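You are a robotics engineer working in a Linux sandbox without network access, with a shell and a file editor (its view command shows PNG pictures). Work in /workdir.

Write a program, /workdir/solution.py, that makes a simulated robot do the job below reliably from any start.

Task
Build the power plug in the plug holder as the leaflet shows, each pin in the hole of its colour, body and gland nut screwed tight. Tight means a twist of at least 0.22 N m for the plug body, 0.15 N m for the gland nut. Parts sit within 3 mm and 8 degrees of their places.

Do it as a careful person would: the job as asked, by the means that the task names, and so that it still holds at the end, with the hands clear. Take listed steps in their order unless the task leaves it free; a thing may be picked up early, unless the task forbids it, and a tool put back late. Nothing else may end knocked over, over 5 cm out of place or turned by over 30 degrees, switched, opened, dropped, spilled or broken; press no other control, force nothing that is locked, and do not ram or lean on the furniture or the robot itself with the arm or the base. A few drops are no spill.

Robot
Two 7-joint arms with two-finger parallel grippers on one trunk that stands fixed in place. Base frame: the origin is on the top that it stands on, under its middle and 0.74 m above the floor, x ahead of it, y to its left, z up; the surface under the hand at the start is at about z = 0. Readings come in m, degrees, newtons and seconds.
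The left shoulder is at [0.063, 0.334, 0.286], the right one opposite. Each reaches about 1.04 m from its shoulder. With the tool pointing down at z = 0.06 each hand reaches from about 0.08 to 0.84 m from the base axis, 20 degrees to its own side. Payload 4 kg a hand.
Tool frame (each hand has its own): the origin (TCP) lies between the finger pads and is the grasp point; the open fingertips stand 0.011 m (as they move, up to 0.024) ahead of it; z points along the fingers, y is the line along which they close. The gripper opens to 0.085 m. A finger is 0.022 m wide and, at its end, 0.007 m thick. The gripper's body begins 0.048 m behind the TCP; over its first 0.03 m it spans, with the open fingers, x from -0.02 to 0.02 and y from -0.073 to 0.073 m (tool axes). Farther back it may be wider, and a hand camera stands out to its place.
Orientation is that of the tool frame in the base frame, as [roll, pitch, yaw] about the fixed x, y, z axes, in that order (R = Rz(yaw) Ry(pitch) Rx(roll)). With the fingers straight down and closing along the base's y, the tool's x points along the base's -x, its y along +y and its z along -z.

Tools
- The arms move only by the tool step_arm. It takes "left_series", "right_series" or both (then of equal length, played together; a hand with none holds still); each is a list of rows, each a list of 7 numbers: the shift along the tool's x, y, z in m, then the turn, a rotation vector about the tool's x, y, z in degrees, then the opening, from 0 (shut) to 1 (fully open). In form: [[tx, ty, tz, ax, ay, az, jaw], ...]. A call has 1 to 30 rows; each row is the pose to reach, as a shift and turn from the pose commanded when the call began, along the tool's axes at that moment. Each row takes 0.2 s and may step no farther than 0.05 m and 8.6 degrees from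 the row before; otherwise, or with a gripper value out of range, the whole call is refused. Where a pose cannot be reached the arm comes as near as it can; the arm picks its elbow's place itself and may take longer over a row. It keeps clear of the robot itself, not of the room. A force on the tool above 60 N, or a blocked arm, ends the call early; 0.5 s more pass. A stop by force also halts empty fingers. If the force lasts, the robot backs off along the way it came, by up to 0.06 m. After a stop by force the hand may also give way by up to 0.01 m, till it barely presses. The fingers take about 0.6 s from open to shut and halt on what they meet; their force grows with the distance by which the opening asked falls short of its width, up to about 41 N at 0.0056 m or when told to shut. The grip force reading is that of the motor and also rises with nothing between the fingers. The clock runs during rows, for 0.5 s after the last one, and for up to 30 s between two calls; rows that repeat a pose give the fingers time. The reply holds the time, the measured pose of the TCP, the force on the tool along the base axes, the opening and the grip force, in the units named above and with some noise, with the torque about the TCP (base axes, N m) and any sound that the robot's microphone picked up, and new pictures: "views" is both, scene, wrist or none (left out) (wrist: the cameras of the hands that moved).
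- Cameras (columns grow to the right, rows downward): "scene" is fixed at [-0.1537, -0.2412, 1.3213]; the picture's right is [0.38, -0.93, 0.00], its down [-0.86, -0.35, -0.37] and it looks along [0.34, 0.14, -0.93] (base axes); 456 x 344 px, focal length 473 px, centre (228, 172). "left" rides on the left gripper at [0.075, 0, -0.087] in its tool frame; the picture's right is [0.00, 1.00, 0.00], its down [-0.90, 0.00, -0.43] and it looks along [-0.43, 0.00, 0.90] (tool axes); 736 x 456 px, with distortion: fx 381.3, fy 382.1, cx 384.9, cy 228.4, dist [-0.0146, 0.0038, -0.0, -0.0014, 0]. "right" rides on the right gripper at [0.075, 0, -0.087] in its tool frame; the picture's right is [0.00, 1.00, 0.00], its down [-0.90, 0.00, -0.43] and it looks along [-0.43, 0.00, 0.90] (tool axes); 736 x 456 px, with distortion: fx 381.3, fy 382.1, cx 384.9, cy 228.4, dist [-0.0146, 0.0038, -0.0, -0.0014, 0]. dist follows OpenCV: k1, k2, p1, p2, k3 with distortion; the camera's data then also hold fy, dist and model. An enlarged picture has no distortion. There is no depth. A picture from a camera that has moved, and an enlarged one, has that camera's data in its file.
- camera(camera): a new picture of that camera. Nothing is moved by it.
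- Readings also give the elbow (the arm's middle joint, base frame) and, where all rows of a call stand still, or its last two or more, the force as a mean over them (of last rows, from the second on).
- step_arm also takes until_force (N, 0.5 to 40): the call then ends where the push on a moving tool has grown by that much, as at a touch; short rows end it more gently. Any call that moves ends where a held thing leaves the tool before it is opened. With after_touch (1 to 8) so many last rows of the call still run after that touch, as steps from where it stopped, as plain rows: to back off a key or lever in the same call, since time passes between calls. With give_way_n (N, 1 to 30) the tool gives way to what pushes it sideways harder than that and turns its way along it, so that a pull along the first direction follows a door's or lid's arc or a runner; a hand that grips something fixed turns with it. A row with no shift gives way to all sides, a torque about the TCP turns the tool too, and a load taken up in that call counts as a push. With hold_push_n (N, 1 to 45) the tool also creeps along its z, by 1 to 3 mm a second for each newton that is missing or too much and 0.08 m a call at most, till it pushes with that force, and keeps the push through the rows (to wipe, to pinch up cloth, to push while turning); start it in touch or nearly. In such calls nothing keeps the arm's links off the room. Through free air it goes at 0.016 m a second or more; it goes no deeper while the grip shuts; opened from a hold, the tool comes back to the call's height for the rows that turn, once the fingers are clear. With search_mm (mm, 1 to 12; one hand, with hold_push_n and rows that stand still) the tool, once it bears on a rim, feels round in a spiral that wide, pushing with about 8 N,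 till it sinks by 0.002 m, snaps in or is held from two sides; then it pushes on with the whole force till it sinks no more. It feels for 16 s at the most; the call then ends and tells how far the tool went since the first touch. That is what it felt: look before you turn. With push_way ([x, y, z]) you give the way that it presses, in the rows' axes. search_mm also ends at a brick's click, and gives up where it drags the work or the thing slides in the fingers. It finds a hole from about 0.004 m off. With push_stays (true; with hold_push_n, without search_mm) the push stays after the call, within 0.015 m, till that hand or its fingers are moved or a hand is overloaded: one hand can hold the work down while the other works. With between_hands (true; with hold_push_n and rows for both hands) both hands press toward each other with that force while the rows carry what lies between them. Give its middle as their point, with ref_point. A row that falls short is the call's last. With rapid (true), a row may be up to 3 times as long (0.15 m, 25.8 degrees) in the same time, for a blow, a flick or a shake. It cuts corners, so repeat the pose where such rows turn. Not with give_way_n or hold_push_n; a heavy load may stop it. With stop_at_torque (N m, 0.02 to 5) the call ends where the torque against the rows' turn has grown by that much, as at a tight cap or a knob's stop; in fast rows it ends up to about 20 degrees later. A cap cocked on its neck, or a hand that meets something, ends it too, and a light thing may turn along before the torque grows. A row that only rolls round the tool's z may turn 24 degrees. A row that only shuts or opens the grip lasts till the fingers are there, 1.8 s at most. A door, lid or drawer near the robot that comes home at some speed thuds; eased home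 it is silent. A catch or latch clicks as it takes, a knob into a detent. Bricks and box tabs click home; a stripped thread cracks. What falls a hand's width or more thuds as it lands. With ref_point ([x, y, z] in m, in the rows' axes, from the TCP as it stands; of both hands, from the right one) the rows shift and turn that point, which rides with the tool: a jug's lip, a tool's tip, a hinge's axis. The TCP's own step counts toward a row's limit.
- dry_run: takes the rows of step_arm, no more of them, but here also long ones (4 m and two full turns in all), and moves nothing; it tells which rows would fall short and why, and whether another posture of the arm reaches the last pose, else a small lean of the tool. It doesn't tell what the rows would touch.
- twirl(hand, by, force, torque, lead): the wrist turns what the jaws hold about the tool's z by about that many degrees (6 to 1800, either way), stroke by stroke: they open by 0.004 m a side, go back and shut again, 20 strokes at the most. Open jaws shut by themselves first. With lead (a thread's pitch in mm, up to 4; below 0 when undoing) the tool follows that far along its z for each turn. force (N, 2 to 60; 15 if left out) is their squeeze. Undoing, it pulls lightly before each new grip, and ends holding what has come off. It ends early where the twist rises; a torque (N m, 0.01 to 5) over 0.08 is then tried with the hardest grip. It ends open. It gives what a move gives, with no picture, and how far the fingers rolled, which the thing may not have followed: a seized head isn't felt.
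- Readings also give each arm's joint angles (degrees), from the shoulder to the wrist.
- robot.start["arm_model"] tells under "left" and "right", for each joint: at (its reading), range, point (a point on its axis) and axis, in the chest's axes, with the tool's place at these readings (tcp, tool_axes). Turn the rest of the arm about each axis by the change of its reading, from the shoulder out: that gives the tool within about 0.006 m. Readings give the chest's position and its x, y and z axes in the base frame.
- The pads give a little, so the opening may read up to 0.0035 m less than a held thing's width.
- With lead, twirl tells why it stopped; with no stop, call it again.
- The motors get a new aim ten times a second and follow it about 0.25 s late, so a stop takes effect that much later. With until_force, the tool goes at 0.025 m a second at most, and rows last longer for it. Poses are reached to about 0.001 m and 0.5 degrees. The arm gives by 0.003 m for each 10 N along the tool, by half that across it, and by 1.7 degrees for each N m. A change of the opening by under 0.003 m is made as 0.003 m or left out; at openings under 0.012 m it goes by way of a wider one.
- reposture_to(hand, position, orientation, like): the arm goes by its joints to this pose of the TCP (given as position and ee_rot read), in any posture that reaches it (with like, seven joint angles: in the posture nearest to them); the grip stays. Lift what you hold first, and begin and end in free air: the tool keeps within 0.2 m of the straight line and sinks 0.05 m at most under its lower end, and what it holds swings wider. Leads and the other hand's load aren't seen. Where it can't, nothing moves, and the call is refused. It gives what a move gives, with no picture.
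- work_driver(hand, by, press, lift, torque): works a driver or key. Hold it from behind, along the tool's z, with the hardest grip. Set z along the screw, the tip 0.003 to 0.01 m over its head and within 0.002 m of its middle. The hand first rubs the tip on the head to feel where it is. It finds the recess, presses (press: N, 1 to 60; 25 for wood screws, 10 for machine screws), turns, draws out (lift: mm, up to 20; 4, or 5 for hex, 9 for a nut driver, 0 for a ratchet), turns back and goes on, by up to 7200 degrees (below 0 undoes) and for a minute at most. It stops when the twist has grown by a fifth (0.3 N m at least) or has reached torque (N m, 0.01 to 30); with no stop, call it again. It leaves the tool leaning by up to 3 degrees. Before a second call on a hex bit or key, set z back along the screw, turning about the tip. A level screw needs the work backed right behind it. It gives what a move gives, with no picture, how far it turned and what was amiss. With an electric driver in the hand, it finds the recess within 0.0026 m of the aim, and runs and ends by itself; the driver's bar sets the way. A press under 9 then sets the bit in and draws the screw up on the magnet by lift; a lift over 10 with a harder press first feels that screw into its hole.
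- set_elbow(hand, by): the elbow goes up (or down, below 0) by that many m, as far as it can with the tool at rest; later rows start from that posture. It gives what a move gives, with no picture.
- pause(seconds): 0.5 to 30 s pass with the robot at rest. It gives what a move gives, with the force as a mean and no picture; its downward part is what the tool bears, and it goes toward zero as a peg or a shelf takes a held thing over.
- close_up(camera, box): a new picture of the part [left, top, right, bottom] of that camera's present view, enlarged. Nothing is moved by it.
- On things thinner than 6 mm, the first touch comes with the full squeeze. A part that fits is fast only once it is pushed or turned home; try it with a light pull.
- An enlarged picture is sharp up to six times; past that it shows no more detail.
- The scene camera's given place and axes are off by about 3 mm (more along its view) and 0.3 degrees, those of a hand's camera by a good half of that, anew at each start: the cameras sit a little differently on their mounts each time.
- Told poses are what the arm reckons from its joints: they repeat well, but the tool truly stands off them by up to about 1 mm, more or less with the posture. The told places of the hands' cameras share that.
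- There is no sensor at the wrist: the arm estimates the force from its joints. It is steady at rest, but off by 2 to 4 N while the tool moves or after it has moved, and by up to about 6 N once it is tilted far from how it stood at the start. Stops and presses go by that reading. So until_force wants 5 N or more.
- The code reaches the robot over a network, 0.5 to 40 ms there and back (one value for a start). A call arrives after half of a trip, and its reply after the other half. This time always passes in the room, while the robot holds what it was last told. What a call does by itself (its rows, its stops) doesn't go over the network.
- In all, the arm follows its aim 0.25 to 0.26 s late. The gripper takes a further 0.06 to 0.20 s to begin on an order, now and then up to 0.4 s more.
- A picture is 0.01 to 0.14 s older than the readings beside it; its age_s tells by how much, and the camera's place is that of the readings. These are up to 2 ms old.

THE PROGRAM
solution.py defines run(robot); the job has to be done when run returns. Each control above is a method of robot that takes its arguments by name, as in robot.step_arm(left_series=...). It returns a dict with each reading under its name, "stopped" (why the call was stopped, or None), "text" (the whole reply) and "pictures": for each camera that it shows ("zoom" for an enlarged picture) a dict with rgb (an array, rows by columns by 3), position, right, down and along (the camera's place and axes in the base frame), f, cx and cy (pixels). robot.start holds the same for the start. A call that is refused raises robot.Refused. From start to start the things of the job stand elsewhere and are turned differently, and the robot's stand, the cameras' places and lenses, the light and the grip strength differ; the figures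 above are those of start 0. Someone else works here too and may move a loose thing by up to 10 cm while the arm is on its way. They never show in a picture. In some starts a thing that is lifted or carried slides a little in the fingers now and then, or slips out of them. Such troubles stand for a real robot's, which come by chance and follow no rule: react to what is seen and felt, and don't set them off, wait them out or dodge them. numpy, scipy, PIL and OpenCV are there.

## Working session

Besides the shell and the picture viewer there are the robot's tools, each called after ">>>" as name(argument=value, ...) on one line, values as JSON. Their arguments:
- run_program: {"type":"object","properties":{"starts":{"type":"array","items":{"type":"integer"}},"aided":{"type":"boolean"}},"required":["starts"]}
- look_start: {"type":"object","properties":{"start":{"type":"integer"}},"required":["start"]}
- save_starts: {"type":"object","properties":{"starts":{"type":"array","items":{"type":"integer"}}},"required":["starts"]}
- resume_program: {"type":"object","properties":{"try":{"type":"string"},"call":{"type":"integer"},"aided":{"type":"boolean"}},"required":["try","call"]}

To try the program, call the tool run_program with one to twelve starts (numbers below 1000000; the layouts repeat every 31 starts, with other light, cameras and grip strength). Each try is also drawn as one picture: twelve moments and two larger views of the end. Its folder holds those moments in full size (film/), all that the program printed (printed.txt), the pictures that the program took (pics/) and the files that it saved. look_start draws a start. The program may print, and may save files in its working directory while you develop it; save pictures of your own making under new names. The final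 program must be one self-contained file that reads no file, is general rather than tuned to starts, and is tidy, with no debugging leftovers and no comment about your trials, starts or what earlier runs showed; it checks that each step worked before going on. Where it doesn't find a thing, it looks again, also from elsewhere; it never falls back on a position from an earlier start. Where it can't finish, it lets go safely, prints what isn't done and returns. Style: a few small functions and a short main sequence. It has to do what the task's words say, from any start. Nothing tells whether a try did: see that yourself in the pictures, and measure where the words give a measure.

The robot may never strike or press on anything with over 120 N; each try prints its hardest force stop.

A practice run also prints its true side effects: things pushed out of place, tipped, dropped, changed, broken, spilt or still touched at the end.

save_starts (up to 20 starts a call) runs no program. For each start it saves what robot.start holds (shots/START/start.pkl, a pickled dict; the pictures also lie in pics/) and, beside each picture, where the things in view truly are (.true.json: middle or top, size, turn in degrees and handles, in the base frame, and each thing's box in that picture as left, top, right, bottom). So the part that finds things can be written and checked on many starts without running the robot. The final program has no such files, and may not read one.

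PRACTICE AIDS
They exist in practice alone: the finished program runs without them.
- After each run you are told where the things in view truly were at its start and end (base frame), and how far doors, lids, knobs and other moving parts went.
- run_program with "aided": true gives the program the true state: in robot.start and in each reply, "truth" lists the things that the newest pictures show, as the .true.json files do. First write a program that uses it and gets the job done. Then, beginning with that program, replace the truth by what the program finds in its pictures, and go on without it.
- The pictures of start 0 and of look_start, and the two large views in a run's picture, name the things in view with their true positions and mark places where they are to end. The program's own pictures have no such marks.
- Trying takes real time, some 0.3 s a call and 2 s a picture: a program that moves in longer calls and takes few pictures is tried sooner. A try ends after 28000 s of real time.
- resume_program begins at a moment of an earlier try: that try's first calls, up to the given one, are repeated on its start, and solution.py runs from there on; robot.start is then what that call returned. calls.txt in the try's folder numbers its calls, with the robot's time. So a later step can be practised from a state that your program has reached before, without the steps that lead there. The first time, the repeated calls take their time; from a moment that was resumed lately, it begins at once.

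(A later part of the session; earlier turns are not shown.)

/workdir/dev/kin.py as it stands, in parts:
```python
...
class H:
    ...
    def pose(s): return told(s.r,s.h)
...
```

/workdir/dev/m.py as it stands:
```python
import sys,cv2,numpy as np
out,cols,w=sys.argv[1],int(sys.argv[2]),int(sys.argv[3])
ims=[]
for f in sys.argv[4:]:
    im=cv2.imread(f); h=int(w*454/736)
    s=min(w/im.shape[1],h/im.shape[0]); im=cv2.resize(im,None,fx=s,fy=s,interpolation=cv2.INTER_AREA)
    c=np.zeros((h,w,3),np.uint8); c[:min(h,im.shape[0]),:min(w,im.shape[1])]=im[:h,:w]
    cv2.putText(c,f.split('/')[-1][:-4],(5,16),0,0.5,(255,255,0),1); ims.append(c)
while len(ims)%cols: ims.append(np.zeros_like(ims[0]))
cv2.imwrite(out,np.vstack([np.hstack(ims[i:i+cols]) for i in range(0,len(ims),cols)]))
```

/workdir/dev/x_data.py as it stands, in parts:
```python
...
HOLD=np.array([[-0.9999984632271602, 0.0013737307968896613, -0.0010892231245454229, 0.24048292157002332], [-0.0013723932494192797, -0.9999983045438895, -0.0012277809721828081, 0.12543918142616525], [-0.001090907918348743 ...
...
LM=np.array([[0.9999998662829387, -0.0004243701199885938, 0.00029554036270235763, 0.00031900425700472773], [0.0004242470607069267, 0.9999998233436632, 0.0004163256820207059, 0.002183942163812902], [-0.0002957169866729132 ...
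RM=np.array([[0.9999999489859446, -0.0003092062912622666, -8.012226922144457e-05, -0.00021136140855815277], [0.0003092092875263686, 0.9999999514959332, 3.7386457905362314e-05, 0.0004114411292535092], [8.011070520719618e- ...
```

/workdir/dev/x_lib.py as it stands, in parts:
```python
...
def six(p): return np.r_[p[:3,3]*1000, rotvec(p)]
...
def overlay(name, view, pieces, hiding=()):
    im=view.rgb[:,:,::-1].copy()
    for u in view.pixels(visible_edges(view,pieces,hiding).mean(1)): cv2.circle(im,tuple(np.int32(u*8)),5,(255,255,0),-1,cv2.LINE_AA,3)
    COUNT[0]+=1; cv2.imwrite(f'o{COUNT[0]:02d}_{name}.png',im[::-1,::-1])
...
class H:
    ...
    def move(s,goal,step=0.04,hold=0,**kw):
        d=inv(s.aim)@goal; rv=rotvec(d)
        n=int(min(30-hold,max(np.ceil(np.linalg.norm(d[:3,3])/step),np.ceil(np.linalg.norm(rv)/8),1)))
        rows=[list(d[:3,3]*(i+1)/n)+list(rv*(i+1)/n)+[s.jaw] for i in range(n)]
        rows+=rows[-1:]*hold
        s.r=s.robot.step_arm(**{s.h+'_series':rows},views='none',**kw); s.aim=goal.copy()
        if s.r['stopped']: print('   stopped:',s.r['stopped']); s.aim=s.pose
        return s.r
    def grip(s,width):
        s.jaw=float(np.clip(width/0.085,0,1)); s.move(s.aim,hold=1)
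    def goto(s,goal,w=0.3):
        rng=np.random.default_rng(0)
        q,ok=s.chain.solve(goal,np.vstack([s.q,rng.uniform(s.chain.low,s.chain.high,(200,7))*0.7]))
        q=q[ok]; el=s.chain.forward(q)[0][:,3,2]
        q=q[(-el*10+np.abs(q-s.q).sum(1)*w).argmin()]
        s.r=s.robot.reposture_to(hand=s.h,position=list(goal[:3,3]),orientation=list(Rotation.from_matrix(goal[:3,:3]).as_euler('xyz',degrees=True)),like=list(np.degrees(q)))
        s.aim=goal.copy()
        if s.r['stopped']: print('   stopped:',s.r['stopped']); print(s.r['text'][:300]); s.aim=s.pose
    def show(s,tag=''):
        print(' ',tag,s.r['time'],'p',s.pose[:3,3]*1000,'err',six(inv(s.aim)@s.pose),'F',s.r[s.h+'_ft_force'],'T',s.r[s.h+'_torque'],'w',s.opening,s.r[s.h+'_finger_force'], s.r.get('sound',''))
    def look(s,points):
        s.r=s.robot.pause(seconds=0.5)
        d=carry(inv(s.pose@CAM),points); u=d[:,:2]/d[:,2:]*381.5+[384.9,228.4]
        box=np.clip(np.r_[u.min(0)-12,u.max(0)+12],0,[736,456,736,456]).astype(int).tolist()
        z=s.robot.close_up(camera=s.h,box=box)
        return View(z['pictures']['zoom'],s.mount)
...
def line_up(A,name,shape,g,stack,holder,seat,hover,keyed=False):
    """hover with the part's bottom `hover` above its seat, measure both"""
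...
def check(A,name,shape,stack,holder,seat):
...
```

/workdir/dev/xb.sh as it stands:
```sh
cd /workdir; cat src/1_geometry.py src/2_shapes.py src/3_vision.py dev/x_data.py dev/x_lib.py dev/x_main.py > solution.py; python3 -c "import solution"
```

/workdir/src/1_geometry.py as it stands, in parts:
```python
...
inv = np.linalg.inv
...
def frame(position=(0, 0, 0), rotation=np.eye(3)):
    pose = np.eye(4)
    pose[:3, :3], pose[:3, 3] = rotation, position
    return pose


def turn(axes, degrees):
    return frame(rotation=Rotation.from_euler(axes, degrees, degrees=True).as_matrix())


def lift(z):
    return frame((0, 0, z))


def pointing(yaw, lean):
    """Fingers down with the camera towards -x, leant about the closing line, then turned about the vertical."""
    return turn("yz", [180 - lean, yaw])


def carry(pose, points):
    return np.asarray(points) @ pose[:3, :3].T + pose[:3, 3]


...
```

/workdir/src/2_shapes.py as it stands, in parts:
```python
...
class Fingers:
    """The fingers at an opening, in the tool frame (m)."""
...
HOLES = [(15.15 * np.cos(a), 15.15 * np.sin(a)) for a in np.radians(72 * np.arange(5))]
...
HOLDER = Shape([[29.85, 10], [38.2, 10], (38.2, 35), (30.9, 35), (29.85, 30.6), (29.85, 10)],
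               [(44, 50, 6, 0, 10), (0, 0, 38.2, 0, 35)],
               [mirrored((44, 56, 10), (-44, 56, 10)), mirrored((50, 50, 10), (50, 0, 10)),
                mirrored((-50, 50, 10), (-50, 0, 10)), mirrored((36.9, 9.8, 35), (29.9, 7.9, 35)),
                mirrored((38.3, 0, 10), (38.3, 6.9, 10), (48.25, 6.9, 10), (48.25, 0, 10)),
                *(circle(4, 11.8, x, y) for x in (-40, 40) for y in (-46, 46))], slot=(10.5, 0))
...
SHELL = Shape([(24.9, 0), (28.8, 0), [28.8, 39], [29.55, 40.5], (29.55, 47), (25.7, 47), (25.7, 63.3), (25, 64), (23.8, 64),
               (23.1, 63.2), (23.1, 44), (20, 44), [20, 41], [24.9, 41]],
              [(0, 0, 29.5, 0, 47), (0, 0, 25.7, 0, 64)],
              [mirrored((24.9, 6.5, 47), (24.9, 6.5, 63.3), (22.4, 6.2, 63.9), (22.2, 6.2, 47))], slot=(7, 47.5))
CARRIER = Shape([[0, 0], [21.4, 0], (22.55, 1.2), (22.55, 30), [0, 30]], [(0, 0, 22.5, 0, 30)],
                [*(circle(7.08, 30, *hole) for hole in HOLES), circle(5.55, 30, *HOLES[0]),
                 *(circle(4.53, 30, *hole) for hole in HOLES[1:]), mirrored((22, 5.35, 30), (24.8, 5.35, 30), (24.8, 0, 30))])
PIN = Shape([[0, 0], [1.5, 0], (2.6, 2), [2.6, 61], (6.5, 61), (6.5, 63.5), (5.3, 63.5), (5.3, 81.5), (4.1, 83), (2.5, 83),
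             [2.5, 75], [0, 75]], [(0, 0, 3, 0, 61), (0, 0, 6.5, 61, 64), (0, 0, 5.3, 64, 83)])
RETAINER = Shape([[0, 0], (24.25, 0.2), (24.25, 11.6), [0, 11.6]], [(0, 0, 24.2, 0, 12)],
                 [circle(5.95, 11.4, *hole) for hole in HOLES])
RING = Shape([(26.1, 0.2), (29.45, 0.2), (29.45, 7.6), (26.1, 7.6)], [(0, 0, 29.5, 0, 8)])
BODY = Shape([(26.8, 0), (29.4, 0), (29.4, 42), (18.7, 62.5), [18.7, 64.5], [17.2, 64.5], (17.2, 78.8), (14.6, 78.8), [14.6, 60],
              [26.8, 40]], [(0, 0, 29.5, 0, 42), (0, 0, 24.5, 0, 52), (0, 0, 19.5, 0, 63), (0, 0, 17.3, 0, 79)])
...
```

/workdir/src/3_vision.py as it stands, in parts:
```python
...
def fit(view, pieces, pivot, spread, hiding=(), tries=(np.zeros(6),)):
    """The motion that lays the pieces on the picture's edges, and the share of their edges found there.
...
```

```bash
cd /workdir && grep -E "held|in |stop|LOST" runs/013_start0/printed.txt | cut -c1-150;  python3 dev/m.py dev/a.png 4 490 runs/013_start0/o1[1-9]*.png
```

```text
held green [-0.16  0.26 -0.83  0.31  0.   -0.  ] 0.44
  in 99.9 p [226.2 123.6 130.9] err [-0.23  0.06  0.01  0.1   0.18  0.14] F [1.5, 0.5, 0.0] T [-0.1, 0.11, 0.09] w 0.0108 40.7 
held brown [-0.5   0.38  0.35  0.1   0.01  0.  ] 0.52
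  in 120.6 p [235.8 110.1 131.4] err [ 0.08  0.51 -0.06  0.07 -0.16  0.17] F [1.2, -1.1, 0.3] T [0.06, 0.16, 0.12] w 0.0108 40.4 
held black [ 0.12  0.31 -0.23 -0.03  0.01  0.  ] 0.56
  in 145.7 p [253.8 115.  131.5] err [ 0.09 -0.06  0.06 -0.11 -0.07  0.17] F [0.1, -1.5, -0.1] T [0.24, 0.08, 0.26] w 0.0108 40.3 
held grey [-0.76 -0.01  0.88 -0.06  0.02  0.  ] 0.62
  in 167.2 p [253.2 133.1 132.4] err [-0.21  0.44 -0.05  0.01  0.05  0.09] F [0.9, -0.7, 0.5] T [0.08, 0.07, 0.2] w 0.0108 40.9 
held blue [-0.01  0.09 -0.21 -0.03  0.01  0.  ] 0.53
  in 189.8 p [237.1 139.  130.9] err [-0.3   0.5   0.46  0.06 -0.11  0.2 ] F [-0.1, -1.2, 0.8] T [0.14, 0.09, 0.19] w 0.0108 41.0 
held retainer [-0.03  0.3   0.87 -0.03 -0.78 -0.05] 0.83
   stopped: stopped in row 1 (left hand): the force on the tool changed by as much as was asked; the commanded pose now lies on the row's line, as far
  in 208.9 p [241.4 124.  109.4] err [ 0. -0.  0.  0. -0. -0.] F [1.0, -1.3, 2.1] T [0.27, 0.18, 0.04] w 0.0484 40.7 
```

View /workdir/dev/a.png

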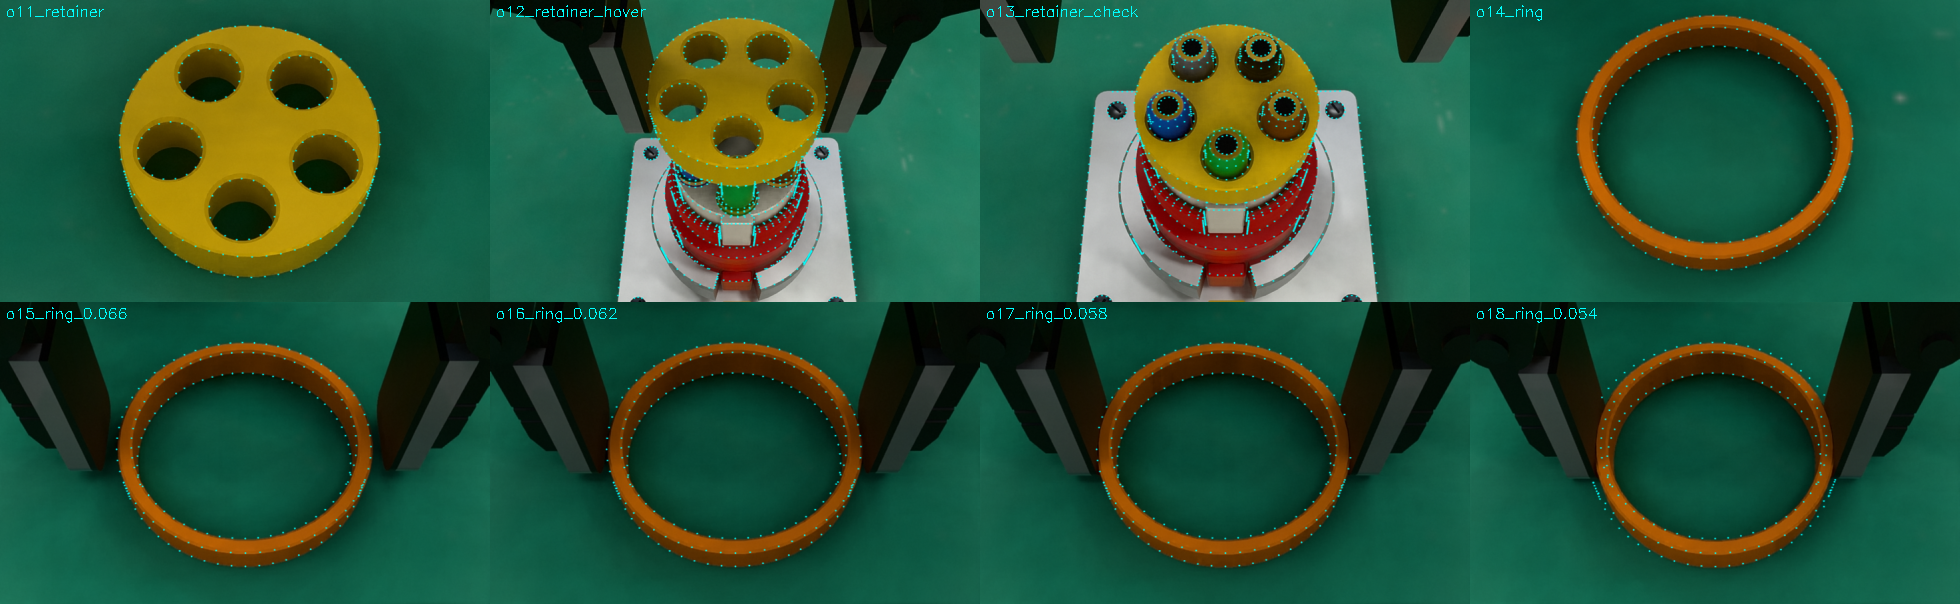

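```bash
cd /workdir && cat > dev/x_main.py <<'EOF'
def run(robot):
    L=H(robot,'left'); R=H(robot,'right'); L.mount=LM; R.mount=RM
    holder=HOLD; stack=list(zip([HOLDER,SHELL,CARRIER],[np.eye(4),lift(.01),lift(.054)]))+[(PIN,frame(np.r_[h,21.5]/1000)) for h in HOLES]+[(RETAINER,lift(.086))]
    p=frame([0.1061,0.0292,0]); seat=lift(0.057)
    R.grip(0.0573); R.show('grip'); g=inv(p)@R.pose
    R.move(lift(0.13)@R.aim); R.show('up')
    held=R.pose@inv(g); v=R.look(carry(held,RING.hull*1.2)); overlay('ring_up',v,[(RING,held)],R.fingers)
    g=turn('z',180)@g
    R.goto(lift(0.07)@holder@seat@g); R.show('carried')
    g,holder=line_up(R,'ring',RING,g,stack,holder,seat,0.055)
    for z in (0.02,0.012,0.002):
        R.move(lift(z)@holder@seat@g,until_force=8); R.show(f'in {z}')
        held=R.pose@inv(g); v=R.look(carry(held,RING.hull*1.2)); overlay(f'ring_{z}',v,[(RING,held)],R.fingers+[(s,holder@p) for s,p in stack])
    R.grip(0.075); R.move(lift(0.06)@R.aim)
    stack.append((RING,check(R,'ring',RING,stack,holder,seat)))
    R.move(lift(0.08)@R.aim); R.goto(frame([0.33,-0.5,0.35])@pointing(0,0))
    # body: turn it on the mat
    p=frame([0.317,0.335,0.0294])@turn('z',155)@turn('y',90)@lift(-0.0395)
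    c=carry(p,[0,0,0.028]); L.jaw=1
    L.goto(frame(c+[0,0,0.12])@pointing(155,0)); L.move(frame(c+[0,0,0.07])@pointing(155,0))
    v=L.look(carry(p,BODY.hull)); m,sc=fit(v,[(BODY,p)],frame(c),[4,4,.5,.1,.1,4],L.fingers); p=m@p; print('body',six(inv(frame(c))@m@frame(c)),sc); overlay('body',v,[(BODY,p)],L.fingers)
    c=carry(p,[0,0,0.028]); L.move(frame(c+[0,0,0.005])@pointing(155,0),step=0.02); L.grip(0); L.show('body'); L.move(lift(0.02)@L.aim)
    L.move(frame([0.37,0.33,c[2]+0.025])@pointing(90,0)); L.move(lift(-0.02)@L.aim); L.grip(0.085); L.move(lift(0.1)@L.aim)
    print(robot.camera(camera='left')['truth'])
EOF
sh dev/xb.sh
```

```text
(no output)
```

>>> resume_program(try="013_start0", call=134, aided=true)

```text
start 0: the program crashed; ended at 178 s after 4 calls; force stops 0; side effects: none; picture: runs/014_start0/film.png
truly, at the start (base frame, m): plug shell middle [0.262, 0.005, 0.032], turned 169.0 degrees; contact carrier middle [0.109, 0.142, 0.015], turned 171.0 degrees; green contact pin middle [0.23, -0.248, 0.049], turned -90.0 degrees; brown contact pin middle [0.23, -0.134, 0.048], turned -90.0 degrees; black contact pin middle [0.23, -0.286, 0.048], turned -90.0 degrees; grey contact pin middle [0.23, -0.172, 0.048], turned -90.0 degrees; blue contact pin middle [0.23, -0.21, 0.048], turned -90.0 degrees; pin retainer middle [0.408, 0.107, 0.006], turned -23.0 degrees; sealing ring middle [0.109, 0.029, 0.004], turned 86.0 degrees; clamping cage middle [0.447, -0.342, 0.012], turned -158.0 degrees; cable grommet middle [0.403, -0.171, 0.013], turned -177.0 degrees; plug body middle [0.317, 0.335, 0.03], turned 155.0 degrees; gland nut middle [0.103, -0.141, 0.017], turned -160.0 degrees; leaflet middle [0.594, 0.055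, 0.133], turned -94.0 degrees; parts carton middle [0.605, -0.34, 0.075], turned -92.0 degrees
truly, at the end (base frame, m): plug shell middle [0.238, 0.125, 0.042], turned -90.0 degrees; contact carrier middle [0.238, 0.125, 0.069], turned -90.0 degrees; blue contact pin middle [0.23, -0.21, 0.048], turned -90.0 degrees; pin retainer middle [0.408, 0.107, 0.006], turned -23.0 degrees; sealing ring middle [0.109, 0.029, 0.004], turned 86.0 degrees; clamping cage middle [0.447, -0.342, 0.012], turned -158.0 degrees; cable grommet middle [0.403, -0.171, 0.013], turned -177.0 degrees; plug body middle [0.317, 0.335, 0.03], turned 155.0 degrees; gland nut middle [0.103, -0.141, 0.017], turned -160.0 degrees; parts carton middle [0.605, -0.34, 0.075], turned -92.0 degrees
  grip 175.2 p [ 329.7 -500.4  349.8] err [ 0.  0.  0. -0.  0. -0.] F [2.1, 0.0, 1.7] T [0.0, 0.33, 0.02] w 0.0581 0.1 
  up 176.6 p [ 330.1 -500.3  480.2] err [-0.4  0.1 -0.4 -0.2  0.  -0. ] F [0.1, -1.1, -0.7] T [0.08, -0.01, -0.01] w 0.0581 0.0 
Traceback (most recent call last):
  File "solution.py", line 469, in run
    held=R.pose@inv(g); v=R.look(carry(held,RING.hull*1.2)); overlay('ring_up',v,[(RING,held)],R.fingers)
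                          ~~~~~~^^^^^^^^^^^^^^^^^^^^^^^^^^^
  File "solution.py", line 403, in look
    z=s.robot.close_up(camera=s.h,box=box)
Refused: the box must be [left, top, right, bottom]
```

```bash
cd /workdir && tail -2 runs/013_start0/calls.txt
```

```text
189 243.3 s close_up
190 244.7 s step_arm
```

>>> resume_program(try="013_start0", call=190, aided=true)

```text
start 0: the program ran to its end; ended at 288 s after 35 calls; force stops 0; side effects: none; picture: runs/015_start0/film.png
truly, at the start (base frame, m): plug shell middle [0.262, 0.005, 0.032], turned 169.0 degrees; contact carrier middle [0.109, 0.142, 0.015], turned 171.0 degrees; green contact pin middle [0.23, -0.248, 0.049], turned -90.0 degrees; brown contact pin middle [0.23, -0.134, 0.048], turned -90.0 degrees; black contact pin middle [0.23, -0.286, 0.048], turned -90.0 degrees; grey contact pin middle [0.23, -0.172, 0.048], turned -90.0 degrees; blue contact pin middle [0.23, -0.21, 0.048], turned -90.0 degrees; pin retainer middle [0.408, 0.107, 0.006], turned -23.0 degrees; sealing ring middle [0.109, 0.029, 0.004], turned 86.0 degrees; clamping cage middle [0.447, -0.342, 0.012], turned -158.0 degrees; cable grommet middle [0.403, -0.171, 0.013], turned -177.0 degrees; plug body middle [0.317, 0.335, 0.03], turned 155.0 degrees; gland nut middle [0.103, -0.141, 0.017], turned -160.0 degrees; leaflet middle [0.594, 0.055, 0.133], turned -94.0 degrees; parts carton middle [0.605, -0.34, 0.075], turned -92.0 degrees
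truly, at the end (base frame, m): plug shell middle [0.238, 0.125, 0.042], turned -90.0 degrees; pin retainer middle [0.239, 0.125, 0.092], turned -18.0 degrees; sealing ring middle [0.115, 0.078, 0.004], turned -98.0 degrees; clamping cage middle [0.447, -0.342, 0.012], turned -158.0 degrees; cable grommet middle [0.403, -0.171, 0.013], turned -177.0 degrees; plug body middle [0.408, 0.263, 0.03], turned 39.0 degrees; gland nut middle [0.103, -0.141, 0.017], turned -160.0 degrees; parts carton middle [0.605, 0.46, 0.075], turned -87.0 degrees; leaflet middle [0.594, 0.055, 0.133], turned -94.0 degrees; parts carton middle [0.605, -0.34, 0.075], turned -92.0 degrees
06, 0.13] w 0.0572 0.0 
held ring [ 0.81 -0.67 -0.86  0.16  1.34 -0.  ] 0.17
stack [ 2.51 -0.18  0.77  0.11  0.31 -0.  ] 0.68
  in 0.02 254.2 p [237.1 124.7  97.6] err [-0.03 -0.01  0.64 -0.2   0.06  0.07] F [0.9, -0.3, 2.2] T [-0.01, -0.15, 0.02] w 0.0572 0.0 
  in 0.012 256.2 p [237.3 124.7  90.1] err [ 0.17 -0.    0.13 -0.2   0.06  0.07] F [1.5, -0.7, 1.3] T [0.02, 0.31, 0.12] w 0.0572 0.1 
  in 0.002 258.2 p [237.2 124.7  79.8] err [ 0.07 -0.    0.43 -0.2   0.06  0.07] F [1.1, 0.5, 0.8] T [-0.09, 0.3, 0.16] w 0.0572 0.1 
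check ring [-0.04 -0.21 -7.93 -0.24  0.69 -0.38] 0.58 0.44
body [-0.04  4.57  0.02 -0.   -0.    1.57] 0.06080141625326475
  body 280.7 p [326.9 334.8  34.6] err [-0.48  0.13 -0.18  0.1   0.1   0.1 ] F [1.0, -1.8, 0.3] T [0.22, 0.01, -0.01] w 0.0 32.8 
[{'name': 'plug shell', 'centre': [0.238, 0.125, 0.042], 'size': [0.059, 0.062, 0.064], 'yaw': -90.0, 'tilt': 0, 'foot_top_z': [0.01, 0.074]}, {'name': 'contact carrier', 'centre': [0.239, 0.125, 0.069], 'size': [0.045, 0.047, 0.03], 'yaw': -91.0, 'tilt': 0, 'foot_top_z': [0.054, 0.084]}, {'name': 'blue contact pin', 'centre': [0.235, 0.139, 0.063], 'size': [0.013, 0.013, 0.083], 'yaw': -91.0, 'tilt': 0, 'foot_top_z': [0.022, 0.105]}, {'name': 'pin retainer', 'centre': [0.239, 0.125, 0.092], 'size': [0.048, 0.048, 0.012], 'yaw': -18.0, 'tilt': 0, 'foot_top_z': [0.086, 0.098]}, {'name': 'sealing ring', 'centre': [0.115, 0.078, 0.004], 'size': [0.059, 0.059, 0.008], 'yaw': -98.0, 'tilt': 180, 'foot_top_z': [0.0, 0.008]}, {'name': 'clamping cage', 'centre': [0.447, -0.342, 0.012], 'size': [0.028, 0.028, 0.024], 'yaw': -158.0, 'tilt': 0, 'foot_top_z': [0.0, 0.024]}, {'name': 'cable grommet', 'centre': [0.403, -0.171, 0.013], 'size': [0.027, 0.027, 0.025], 'yaw': -177.0, 'tilt': 0, 'foot_top_z': [0.0, 0.025]}, {'name': 'plug body', 'centre': [0.408, 0.263, 0.03], 'size': [0.059, 0.059, 0.079], 'yaw': 39.0, 'tilt': 90, 'foot_top_z': [-0.005, 0.064]}, {'name': 'gland nut', 'centre': [0.103, -0.141, 0.017], 'size': [0.045, 0.045, 0.033], 'yaw': -160.0, 'tilt': 0, 'foot_top_z': [0.0, 0.033]}, {'name': 'parts carton', 'centre': [0.605, 0.46, 0.075], 'size': [0.28, 0.2, 0.15], 'yaw': -87.0, 'tilt': 0, 'foot_top_z': [0.0, 0.15]}, {'name': 'leaflet', 'centre': [0.594, 0.055, 0.133], 'size': [0.42, 0.193, 0.265], 'yaw': -94.0, 'tilt': 0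, 'foot_top_z': [0.0, 0.265]}, {'name': 'parts carton', 'centre': [0.605, -0.34, 0.075], 'size': [0.28, 0.2, 0.15], 'yaw': -92.0, 'tilt': 0, 'foot_top_z': [0.0, 0.15]}]
```

```bash
cd /workdir && head -5 runs/015_start0/printed.txt | cut -c1-250;  python3 dev/m.py dev/a.png 4 490 runs/015_start0/o*.png
```

```text
  grip 245.5 p [106.6  28.9  20.8] err [ 0. -0.  0. -0.  0.  0.] F [-0.7, -1.4, 0.0] T [0.16, -0.07, 0.02] w 0.0576 0.1 
  up 246.9 p [105.8  28.5 150.5] err [-0.8  0.4  0.3  0.1  0.   0. ] F [-0.1, -1.0, 0.5] T [0.03, 0.1, -0.09] w 0.0572 0.1 
  carried 249.8 p [241.  125.3 148.2] err [ 0.1  -0.26  0.11 -0.17 -0.06  0.08] F [-0.7, -1.8, 1.4] T [0.2, -0.06, 0.13] w 0.0572 0.0 
held ring [ 0.81 -0.67 -0.86  0.16  1.34 -0.  ] 0.17
stack [ 2.51 -0.18  0.77  0.11  0.31 -0.  ] 0.68
```

View /workdir/dev/a.png

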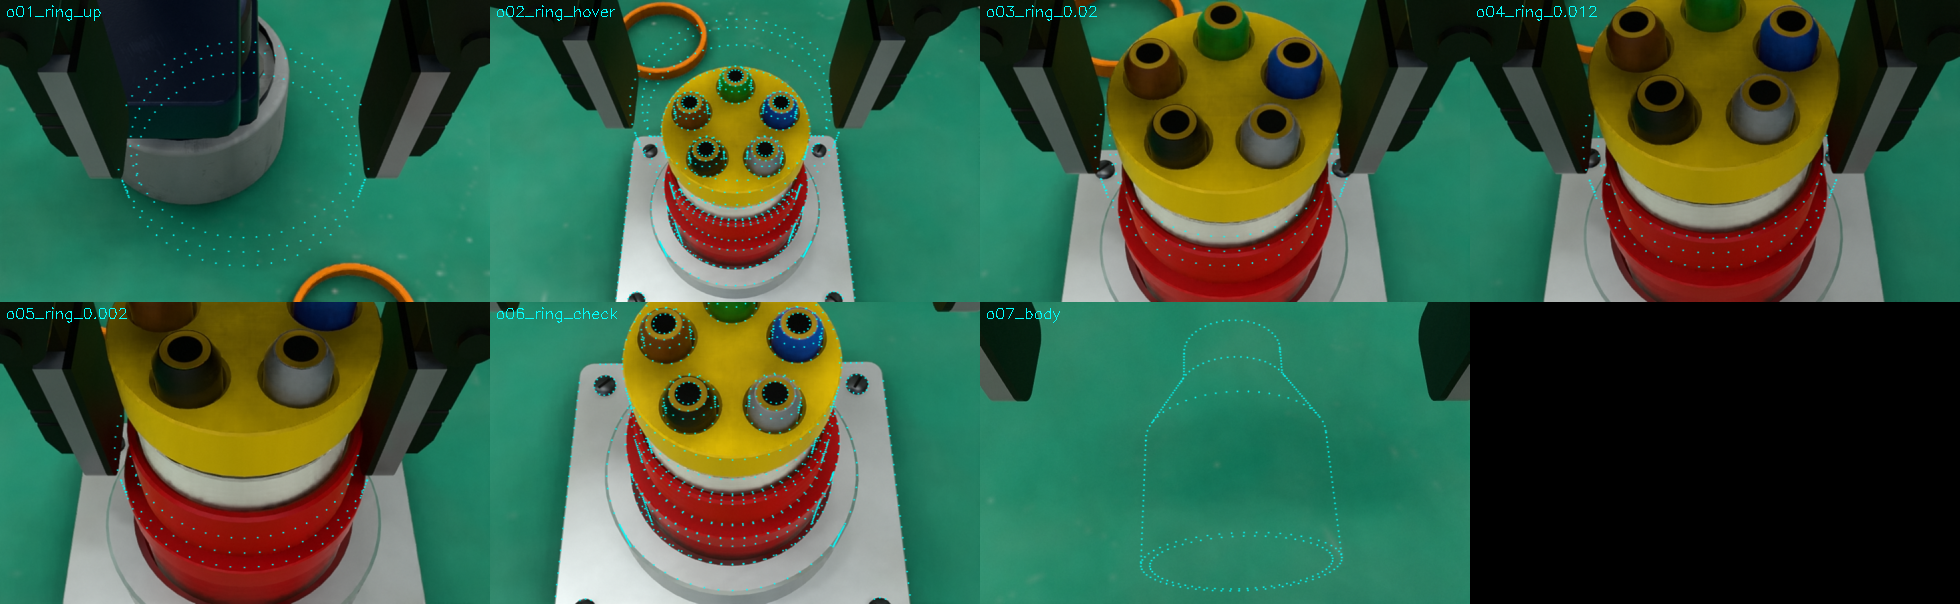

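View /workdir/runs/015_start0/film.png

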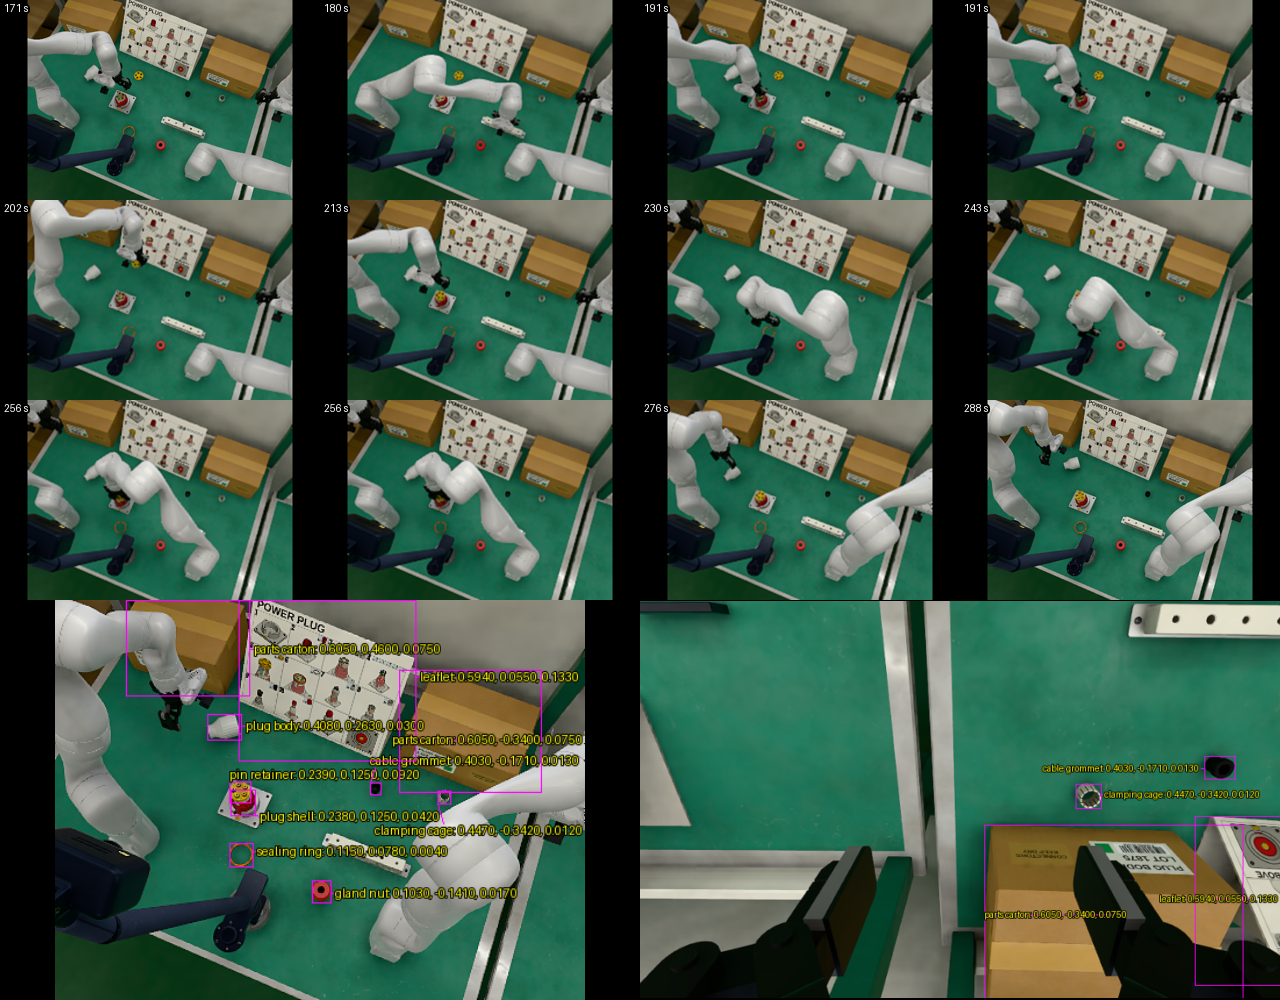

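```bash
cd /workdir && cat > dev/x_main.py <<'EOF'
def run(robot):
    L=H(robot,'left'); R=H(robot,'right'); L.mount=LM; R.mount=RM
    p=frame([0.1061,0.0292,0]); base=R.aim
    for w in (0.0573,0.056,0.0545,0.053,0.050,0.045):
        R.move(lift(-(Fingers(0.059).tip-Fingers(w).tip))@base)
        R.grip(w); R.show('grip'); g=inv(p)@R.pose; low=R.aim
        R.move(lift(0.012)@low,step=0.004)
        held=R.pose@inv(g); v=R.look(carry(held,RING.hull*1.2)); overlay(f'ring_{w}',v,[(RING,held)],R.fingers); R.show('up')
        R.move(low,step=0.004); R.grip(0.066)
EOF
sh dev/xb.sh
```

```text
(no output)
```

>>> resume_program(try="013_start0", call=190, aided=true)

```text
start 0: the program ran to its end; ended at 287 s after 42 calls; force stops 0; side effects: none; picture: runs/016_start0/film.png
truly, at the start (base frame, m): plug shell middle [0.262, 0.005, 0.032], turned 169.0 degrees; contact carrier middle [0.109, 0.142, 0.015], turned 171.0 degrees; green contact pin middle [0.23, -0.248, 0.049], turned -90.0 degrees; brown contact pin middle [0.23, -0.134, 0.048], turned -90.0 degrees; black contact pin middle [0.23, -0.286, 0.048], turned -90.0 degrees; grey contact pin middle [0.23, -0.172, 0.048], turned -90.0 degrees; blue contact pin middle [0.23, -0.21, 0.048], turned -90.0 degrees; pin retainer middle [0.408, 0.107, 0.006], turned -23.0 degrees; sealing ring middle [0.109, 0.029, 0.004], turned 86.0 degrees; clamping cage middle [0.447, -0.342, 0.012], turned -158.0 degrees; cable grommet middle [0.403, -0.171, 0.013], turned -177.0 degrees; plug body middle [0.317, 0.335, 0.03], turned 155.0 degrees; gland nut middle [0.103, -0.141, 0.017], turned -160.0 degrees; leaflet middle [0.594, 0.055, 0.133], turned -94.0 degrees; parts carton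 middle [0.605, -0.34, 0.075], turned -92.0 degrees
truly, at the end (base frame, m): plug shell middle [0.238, 0.125, 0.042], turned -90.0 degrees; contact carrier middle [0.239, 0.125, 0.069], turned -91.0 degrees; pin retainer middle [0.239, 0.125, 0.092], turned -18.0 degrees; sealing ring middle [0.108, 0.028, 0.004], turned 82.0 degrees; clamping cage middle [0.447, -0.342, 0.012], turned -158.0 degrees; cable grommet middle [0.403, -0.171, 0.013], turned -177.0 degrees; plug body middle [0.317, 0.335, 0.03], turned 155.0 degrees; gland nut middle [0.103, -0.141, 0.017], turned -160.0 degrees; parts carton middle [0.605, 0.46, 0.075], turned -87.0 degrees
  grip 246.3 p [106.6  28.9  20.8] err [ 0.   -0.    0.38 -0.    0.    0.  ] F [-0.2, -1.7, 0.0] T [0.17, -0.01, 0.05] w 0.0576 0.6 
  up 248.4 p [105.8  29.2  33.1] err [-0.8  -0.3   0.08 -0.    0.    0.  ] F [-0.3, -1.5, -0.5] T [0.21, 0.03, 0.03] w 0.0572 0.0 
  grip 252.7 p [106.4  28.8  22.1] err [-0.2   0.1  -0.63 -0.    0.1   0.  ] F [0.6, -1.0, 1.4] T [0.17, 0.3, 0.04] w 0.0568 0.1 
  up 254.9 p [106.2  29.3  33.3] err [-0.4  -0.4   0.17 -0.    0.1   0.  ] F [-0.9, -0.2, 0.7] T [0.06, -0.16, -0.07] w 0.0568 0.7 
  grip 259.3 p [106.5  29.4  21.4] err [-0.1  -0.5   0.38 -0.    0.1   0.  ] F [1.7, 0.2, 1.3] T [-0.08, 0.38, 0.08] w 0.0548 0.4 
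  up 261.7 p [105.9  29.4  33.6] err [-0.7  -0.5   0.18 -0.    0.1   0.  ] F [2.8, -1.4, -0.6] T [0.2, 0.6, -0.01] w 0.0548 0.0 
  grip 268.1 p [106.3  29.3  22. ] err [-0.3  -0.4   0.08  0.4   0.    0.1 ] F [1.5, -0.4, 1.3] T [0.03, 0.24, -0.04] w 0.0539 4.4 
   stopped: stopped in row 1 (right hand): the held thing left the tool; the commanded pose is now the measured one
  up 269.7 p [106.4  29.2  24.2] err [-0.  -0.  -0.1  0.   0.  -0. ] F [1.5, -1.1, 0.7] T [0.07, 0.25, -0.06] w 0.0519 1.8 
  grip 273.6 p [106.4  28.9  22.6] err [-0.2   0.    0.05 -0.1   0.2   0.1 ] F [-0.3, -0.8, 1.6] T [-0.01, 0.06, 0.08] w 0.0504 1.3 
  up 275.8 p [106.3  28.7  34.8] err [-0.3   0.2  -0.15 -0.1   0.2   0.1 ] F [1.3, 0.2, -0.8] T [-0.17, 0.25, -0.14] w 0.0499 0.1 
  grip 281.0 p [106.7  29.   23.4] err [ 0.1  -0.1   0.09 -0.1   0.2   0.1 ] F [0.0, -1.4, 3.9] T [0.12, 0.1, 0.09] w 0.0451 1.5 
  up 283.2 p [106.2  29.   35.7] err [-0.4  -0.1  -0.21 -0.1   0.2   0.1 ] F [0.2, -0.5, -0.8] T [0.11, 0.14, -0.02] w 0.0449 0.0
```

```bash
cd /workdir && python3 dev/m.py dev/a.png 3 600 runs/016_start0/o*.png; ls runs/015_start0/film
```

```text
00_171s.png
01_180s.png
02_191s.png
03_191s.png
04_202s.png
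05_213s.png
06_230s.png
07_243s.png
08_256s.png
09_256s.png
10_276s.png
11_288s.png
```

View /workdir/dev/a.png

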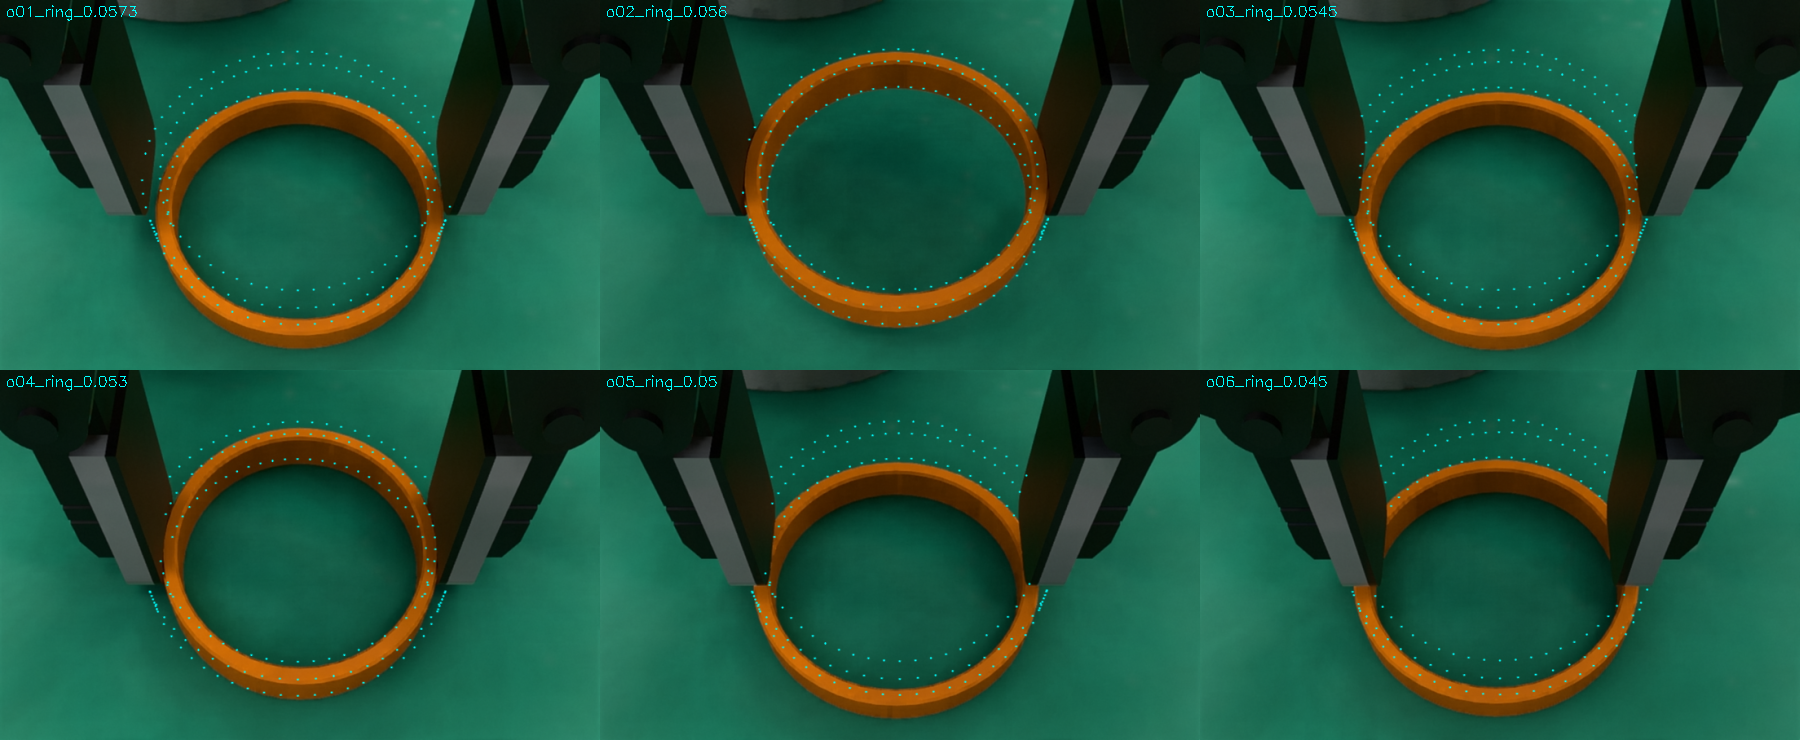

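```bash
cd /workdir && cat > dev/x_main.py <<'EOF'
def run(robot):
    L=H(robot,'left'); R=H(robot,'right'); L.mount=LM; R.mount=RM
    p=frame([0.1061,0.0292,0]); base=R.aim
    R.move(lift(0.02)@base); spot=frame([0.07,-0.01,0.02])@base; R.move(spot); tips={}
    for w in (0.085,0.072,0.059,0.045,0.028,0.011):
        R.grip(w); R.move(lift(Fingers(w).tip+0.004-spot[2,3])@spot)
        R.move(lift(-0.014)@R.aim,until_force=6,step=0.002); tips[w]=R.pose[2,3]; print(w,R.opening,'z',R.pose[2,3]*1000,'model',round(Fingers(R.opening).tip*1000,1),R.r['right_ft_force'])
        R.move(spot)
    R.grip(0.066); R.move(lift(0.02)@base)
    for w in (0.057,0.056,0.0545,0.053,0.050):
        R.move(lift(np.interp(w,[0.045,0.059],[tips[0.045],tips[0.059]])+0.0008-base[2,3])@base)
        R.grip(w); R.show('grip'); g=inv(p)@R.pose; low=R.aim
        R.move(lift(0.012)@low,step=0.004)
        held=R.pose@inv(g); v=R.look(carry(held,RING.hull*1.2)); overlay(f'ring_{w}',v,[(RING,held)],R.fingers); R.show('up')
        R.move(low,step=0.004); R.grip(0.066)
    R.move(lift(0.02)@base); R.grip(0.016); wall=frame([0,0.0278,tips[0.011]+0.0015-base[2,3]])@base
    R.move(lift(0.015)@wall); R.move(wall,step=0.005); R.grip(0); R.show('wall'); g=inv(p)@R.pose
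    R.move(lift(0.012)@wall,step=0.004)
    held=R.pose@inv(g); v=R.look(carry(held,RING.hull*1.2)); overlay(f'ring_wall',v,[(RING,held)],R.fingers); R.show('up')
EOF
sh dev/xb.sh; sed -i "s/print('   stopped:',s.r\['stopped'\]); s.aim/print('   stopped:',s.r['stopped'][24:70]); s.aim/" dev/x_lib.py; sh dev/xb.sh
```

```text
(no output)
```

>>> resume_program(try="013_start0", call=190, aided=true)

```text
start 0: the program ran to its end; ended at 318 s after 71 calls; force stops 0; side effects: pp seal is still touched; picture: runs/017_start0/film.png
truly, at the start (base frame, m): plug shell middle [0.262, 0.005, 0.032], turned 169.0 degrees; contact carrier middle [0.109, 0.142, 0.015], turned 171.0 degrees; green contact pin middle [0.23, -0.248, 0.049], turned -90.0 degrees; brown contact pin middle [0.23, -0.134, 0.048], turned -90.0 degrees; black contact pin middle [0.23, -0.286, 0.048], turned -90.0 degrees; grey contact pin middle [0.23, -0.172, 0.048], turned -90.0 degrees; blue contact pin middle [0.23, -0.21, 0.048], turned -90.0 degrees; pin retainer middle [0.408, 0.107, 0.006], turned -23.0 degrees; sealing ring middle [0.109, 0.029, 0.004], turned 86.0 degrees; clamping cage middle [0.447, -0.342, 0.012], turned -158.0 degrees; cable grommet middle [0.403, -0.171, 0.013], turned -177.0 degrees; plug body middle [0.317, 0.335, 0.03], turned 155.0 degrees; gland nut middle [0.103, -0.141, 0.017], turned -160.0 degrees; leaflet middle [0.594, 0.055, 0.133], turned -94.0 degrees; parts carton middle [0.605, -0.34, 0.075], turned -92.0 degrees
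truly, at the end (base frame, m): plug shell middle [0.238, 0.125, 0.042], turned -90.0 degrees; contact carrier middle [0.239, 0.125, 0.069], turned -91.0 degrees; pin retainer middle [0.239, 0.125, 0.092], turned -18.0 degrees; sealing ring middle [0.106, 0.03, 0.017], turned 78.0 degrees; clamping cage middle [0.447, -0.342, 0.012], turned -158.0 degrees; cable grommet middle [0.403, -0.171, 0.013], turned -177.0 degrees; plug body middle [0.317, 0.335, 0.03], turned 155.0 degrees; gland nut middle [0.103, -0.141, 0.017], turned -160.0 degrees; parts carton middle [0.605, 0.46, 0.075], turned -87.0 degrees
   stopped: hand): the force on the tool changed by as muc
0.085 0.0851 z 11.4 model 10.6 [0.3, -2.1, 1.9]
   stopped: hand): the force on the tool changed by as muc
0.072 0.0724 z 16.2 model 15.3 [0.4, -1.9, 1.8]
   stopped: hand): the force on the tool changed by as muc
0.059 0.0592 z 19.7 model 18.9 [1.9, 0.1, 1.4]
   stopped: hand): the force on the tool changed by as muc
0.045 0.0451 z 22.3 model 21.7 [0.6, -2.3, 2.1]
   stopped: hand): the force on the tool changed by as muc
0.028 0.0284 z 24.299999999999997 model 23.6 [-0.3, 0.2, 1.1]
   stopped: hand): the force on the tool changed by as muc
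0.011 0.0112 z 25.0 model 24.2 [0.6, -1.8, 1.9]
  grip 275.0 p [106.8  29.2  20.8] err [ 0.2  -0.3   0.07  0.1  -0.    0.1 ] F [0.2, -0.1, 1.7] T [-0.08, 0.13, 0.0] w 0.0572 0.9 
  up 277.2 p [106.5  29.2  32.5] err [-0.1  -0.3   0.37  0.1  -0.    0.1 ] F [0.1, -2.2, -1.4] T [0.14, 0.14, -0.06] w 0.0568 0.0 
  grip 281.6 p [106.5  29.7  20.8] err [-0.1  -0.8   0.26  0.   -0.    0.1 ] F [-0.6, -0.5, 1.6] T [0.19, -0.01, -0.02] w 0.0563 0.3 
  up 283.8 p [106.4  29.   32.6] err [-0.2  -0.1   0.46  0.   -0.    0.1 ] F [-0.8, -1.6, -1.7] T [0.34, -0.08, -0.08] w 0.0561 0.1 
  grip 289.3 p [106.2  29.1  21.1] err [-0.4  -0.2   0.24  0.1   0.1   0.2 ] F [0.6, -0.7, 0.9] T [0.0, -0.01, -0.13] w 0.0548 0.4 
  up 291.7 p [106.6  28.8  33.3] err [0.   0.1  0.04 0.1  0.1  0.2 ] F [0.5, 0.1, -1.3] T [0.0, -0.01, 0.07] w 0.0543 0.0 
  grip 297.4 p [106.6  29.   21.9] err [-0.   -0.1  -0.29  0.   -0.1   0.3 ] F [2.4, -0.7, 1.4] T [-0.11, 0.29, -0.13] w 0.0508 0.8 
  up 299.6 p [106.7  29.3  33.7] err [ 0.1  -0.4  -0.09  0.   -0.1   0.3 ] F [-0.7, -1.5, -1.0] T [0.17, -0.09, -0.11] w 0.0537 0.0 
  grip 305.1 p [106.8  28.9  21.9] err [ 0.2  -0.    0.27  0.2   0.    0.3 ] F [0.2, 0.0, 2.6] T [-0.23, -0.03, 0.03] w 0.0508 0.8 
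  up 307.3 p [106.5  29.2  33.9] err [-0.1  -0.3   0.27  0.2   0.    0.3 ] F [0.3, -2.4, -1.3] T [0.15, -0.02, 0.19] w 0.0499 0.1 
  wall 316.0 p [106.7  56.6  26.5] err [0.1 0.1 0.  0.2 0.  0.3] F [1.6, 0.6, 1.4] T [-0.1, 0.06, 0.13] w 0.0048 38.3 
  up 318.4 p [106.8  57.2  38.1] err [ 0.2 -0.5  0.4  0.2  0.   0.3] F [0.8, -1.3, -3.1] T [0.02, 0.06, 0.12] w 0.0048 37.7
```

```bash
cd /workdir && python3 dev/m.py dev/a.png 3 600 runs/017_start0/o*.png; grep model runs/017_start0/printed.txt
```

```text
0.085 0.0851 z 11.4 model 10.6 [0.3, -2.1, 1.9]
0.072 0.0724 z 16.2 model 15.3 [0.4, -1.9, 1.8]
0.059 0.0592 z 19.7 model 18.9 [1.9, 0.1, 1.4]
0.045 0.0451 z 22.3 model 21.7 [0.6, -2.3, 2.1]
0.028 0.0284 z 24.299999999999997 model 23.6 [-0.3, 0.2, 1.1]
0.011 0.0112 z 25.0 model 24.2 [0.6, -1.8, 1.9]
```

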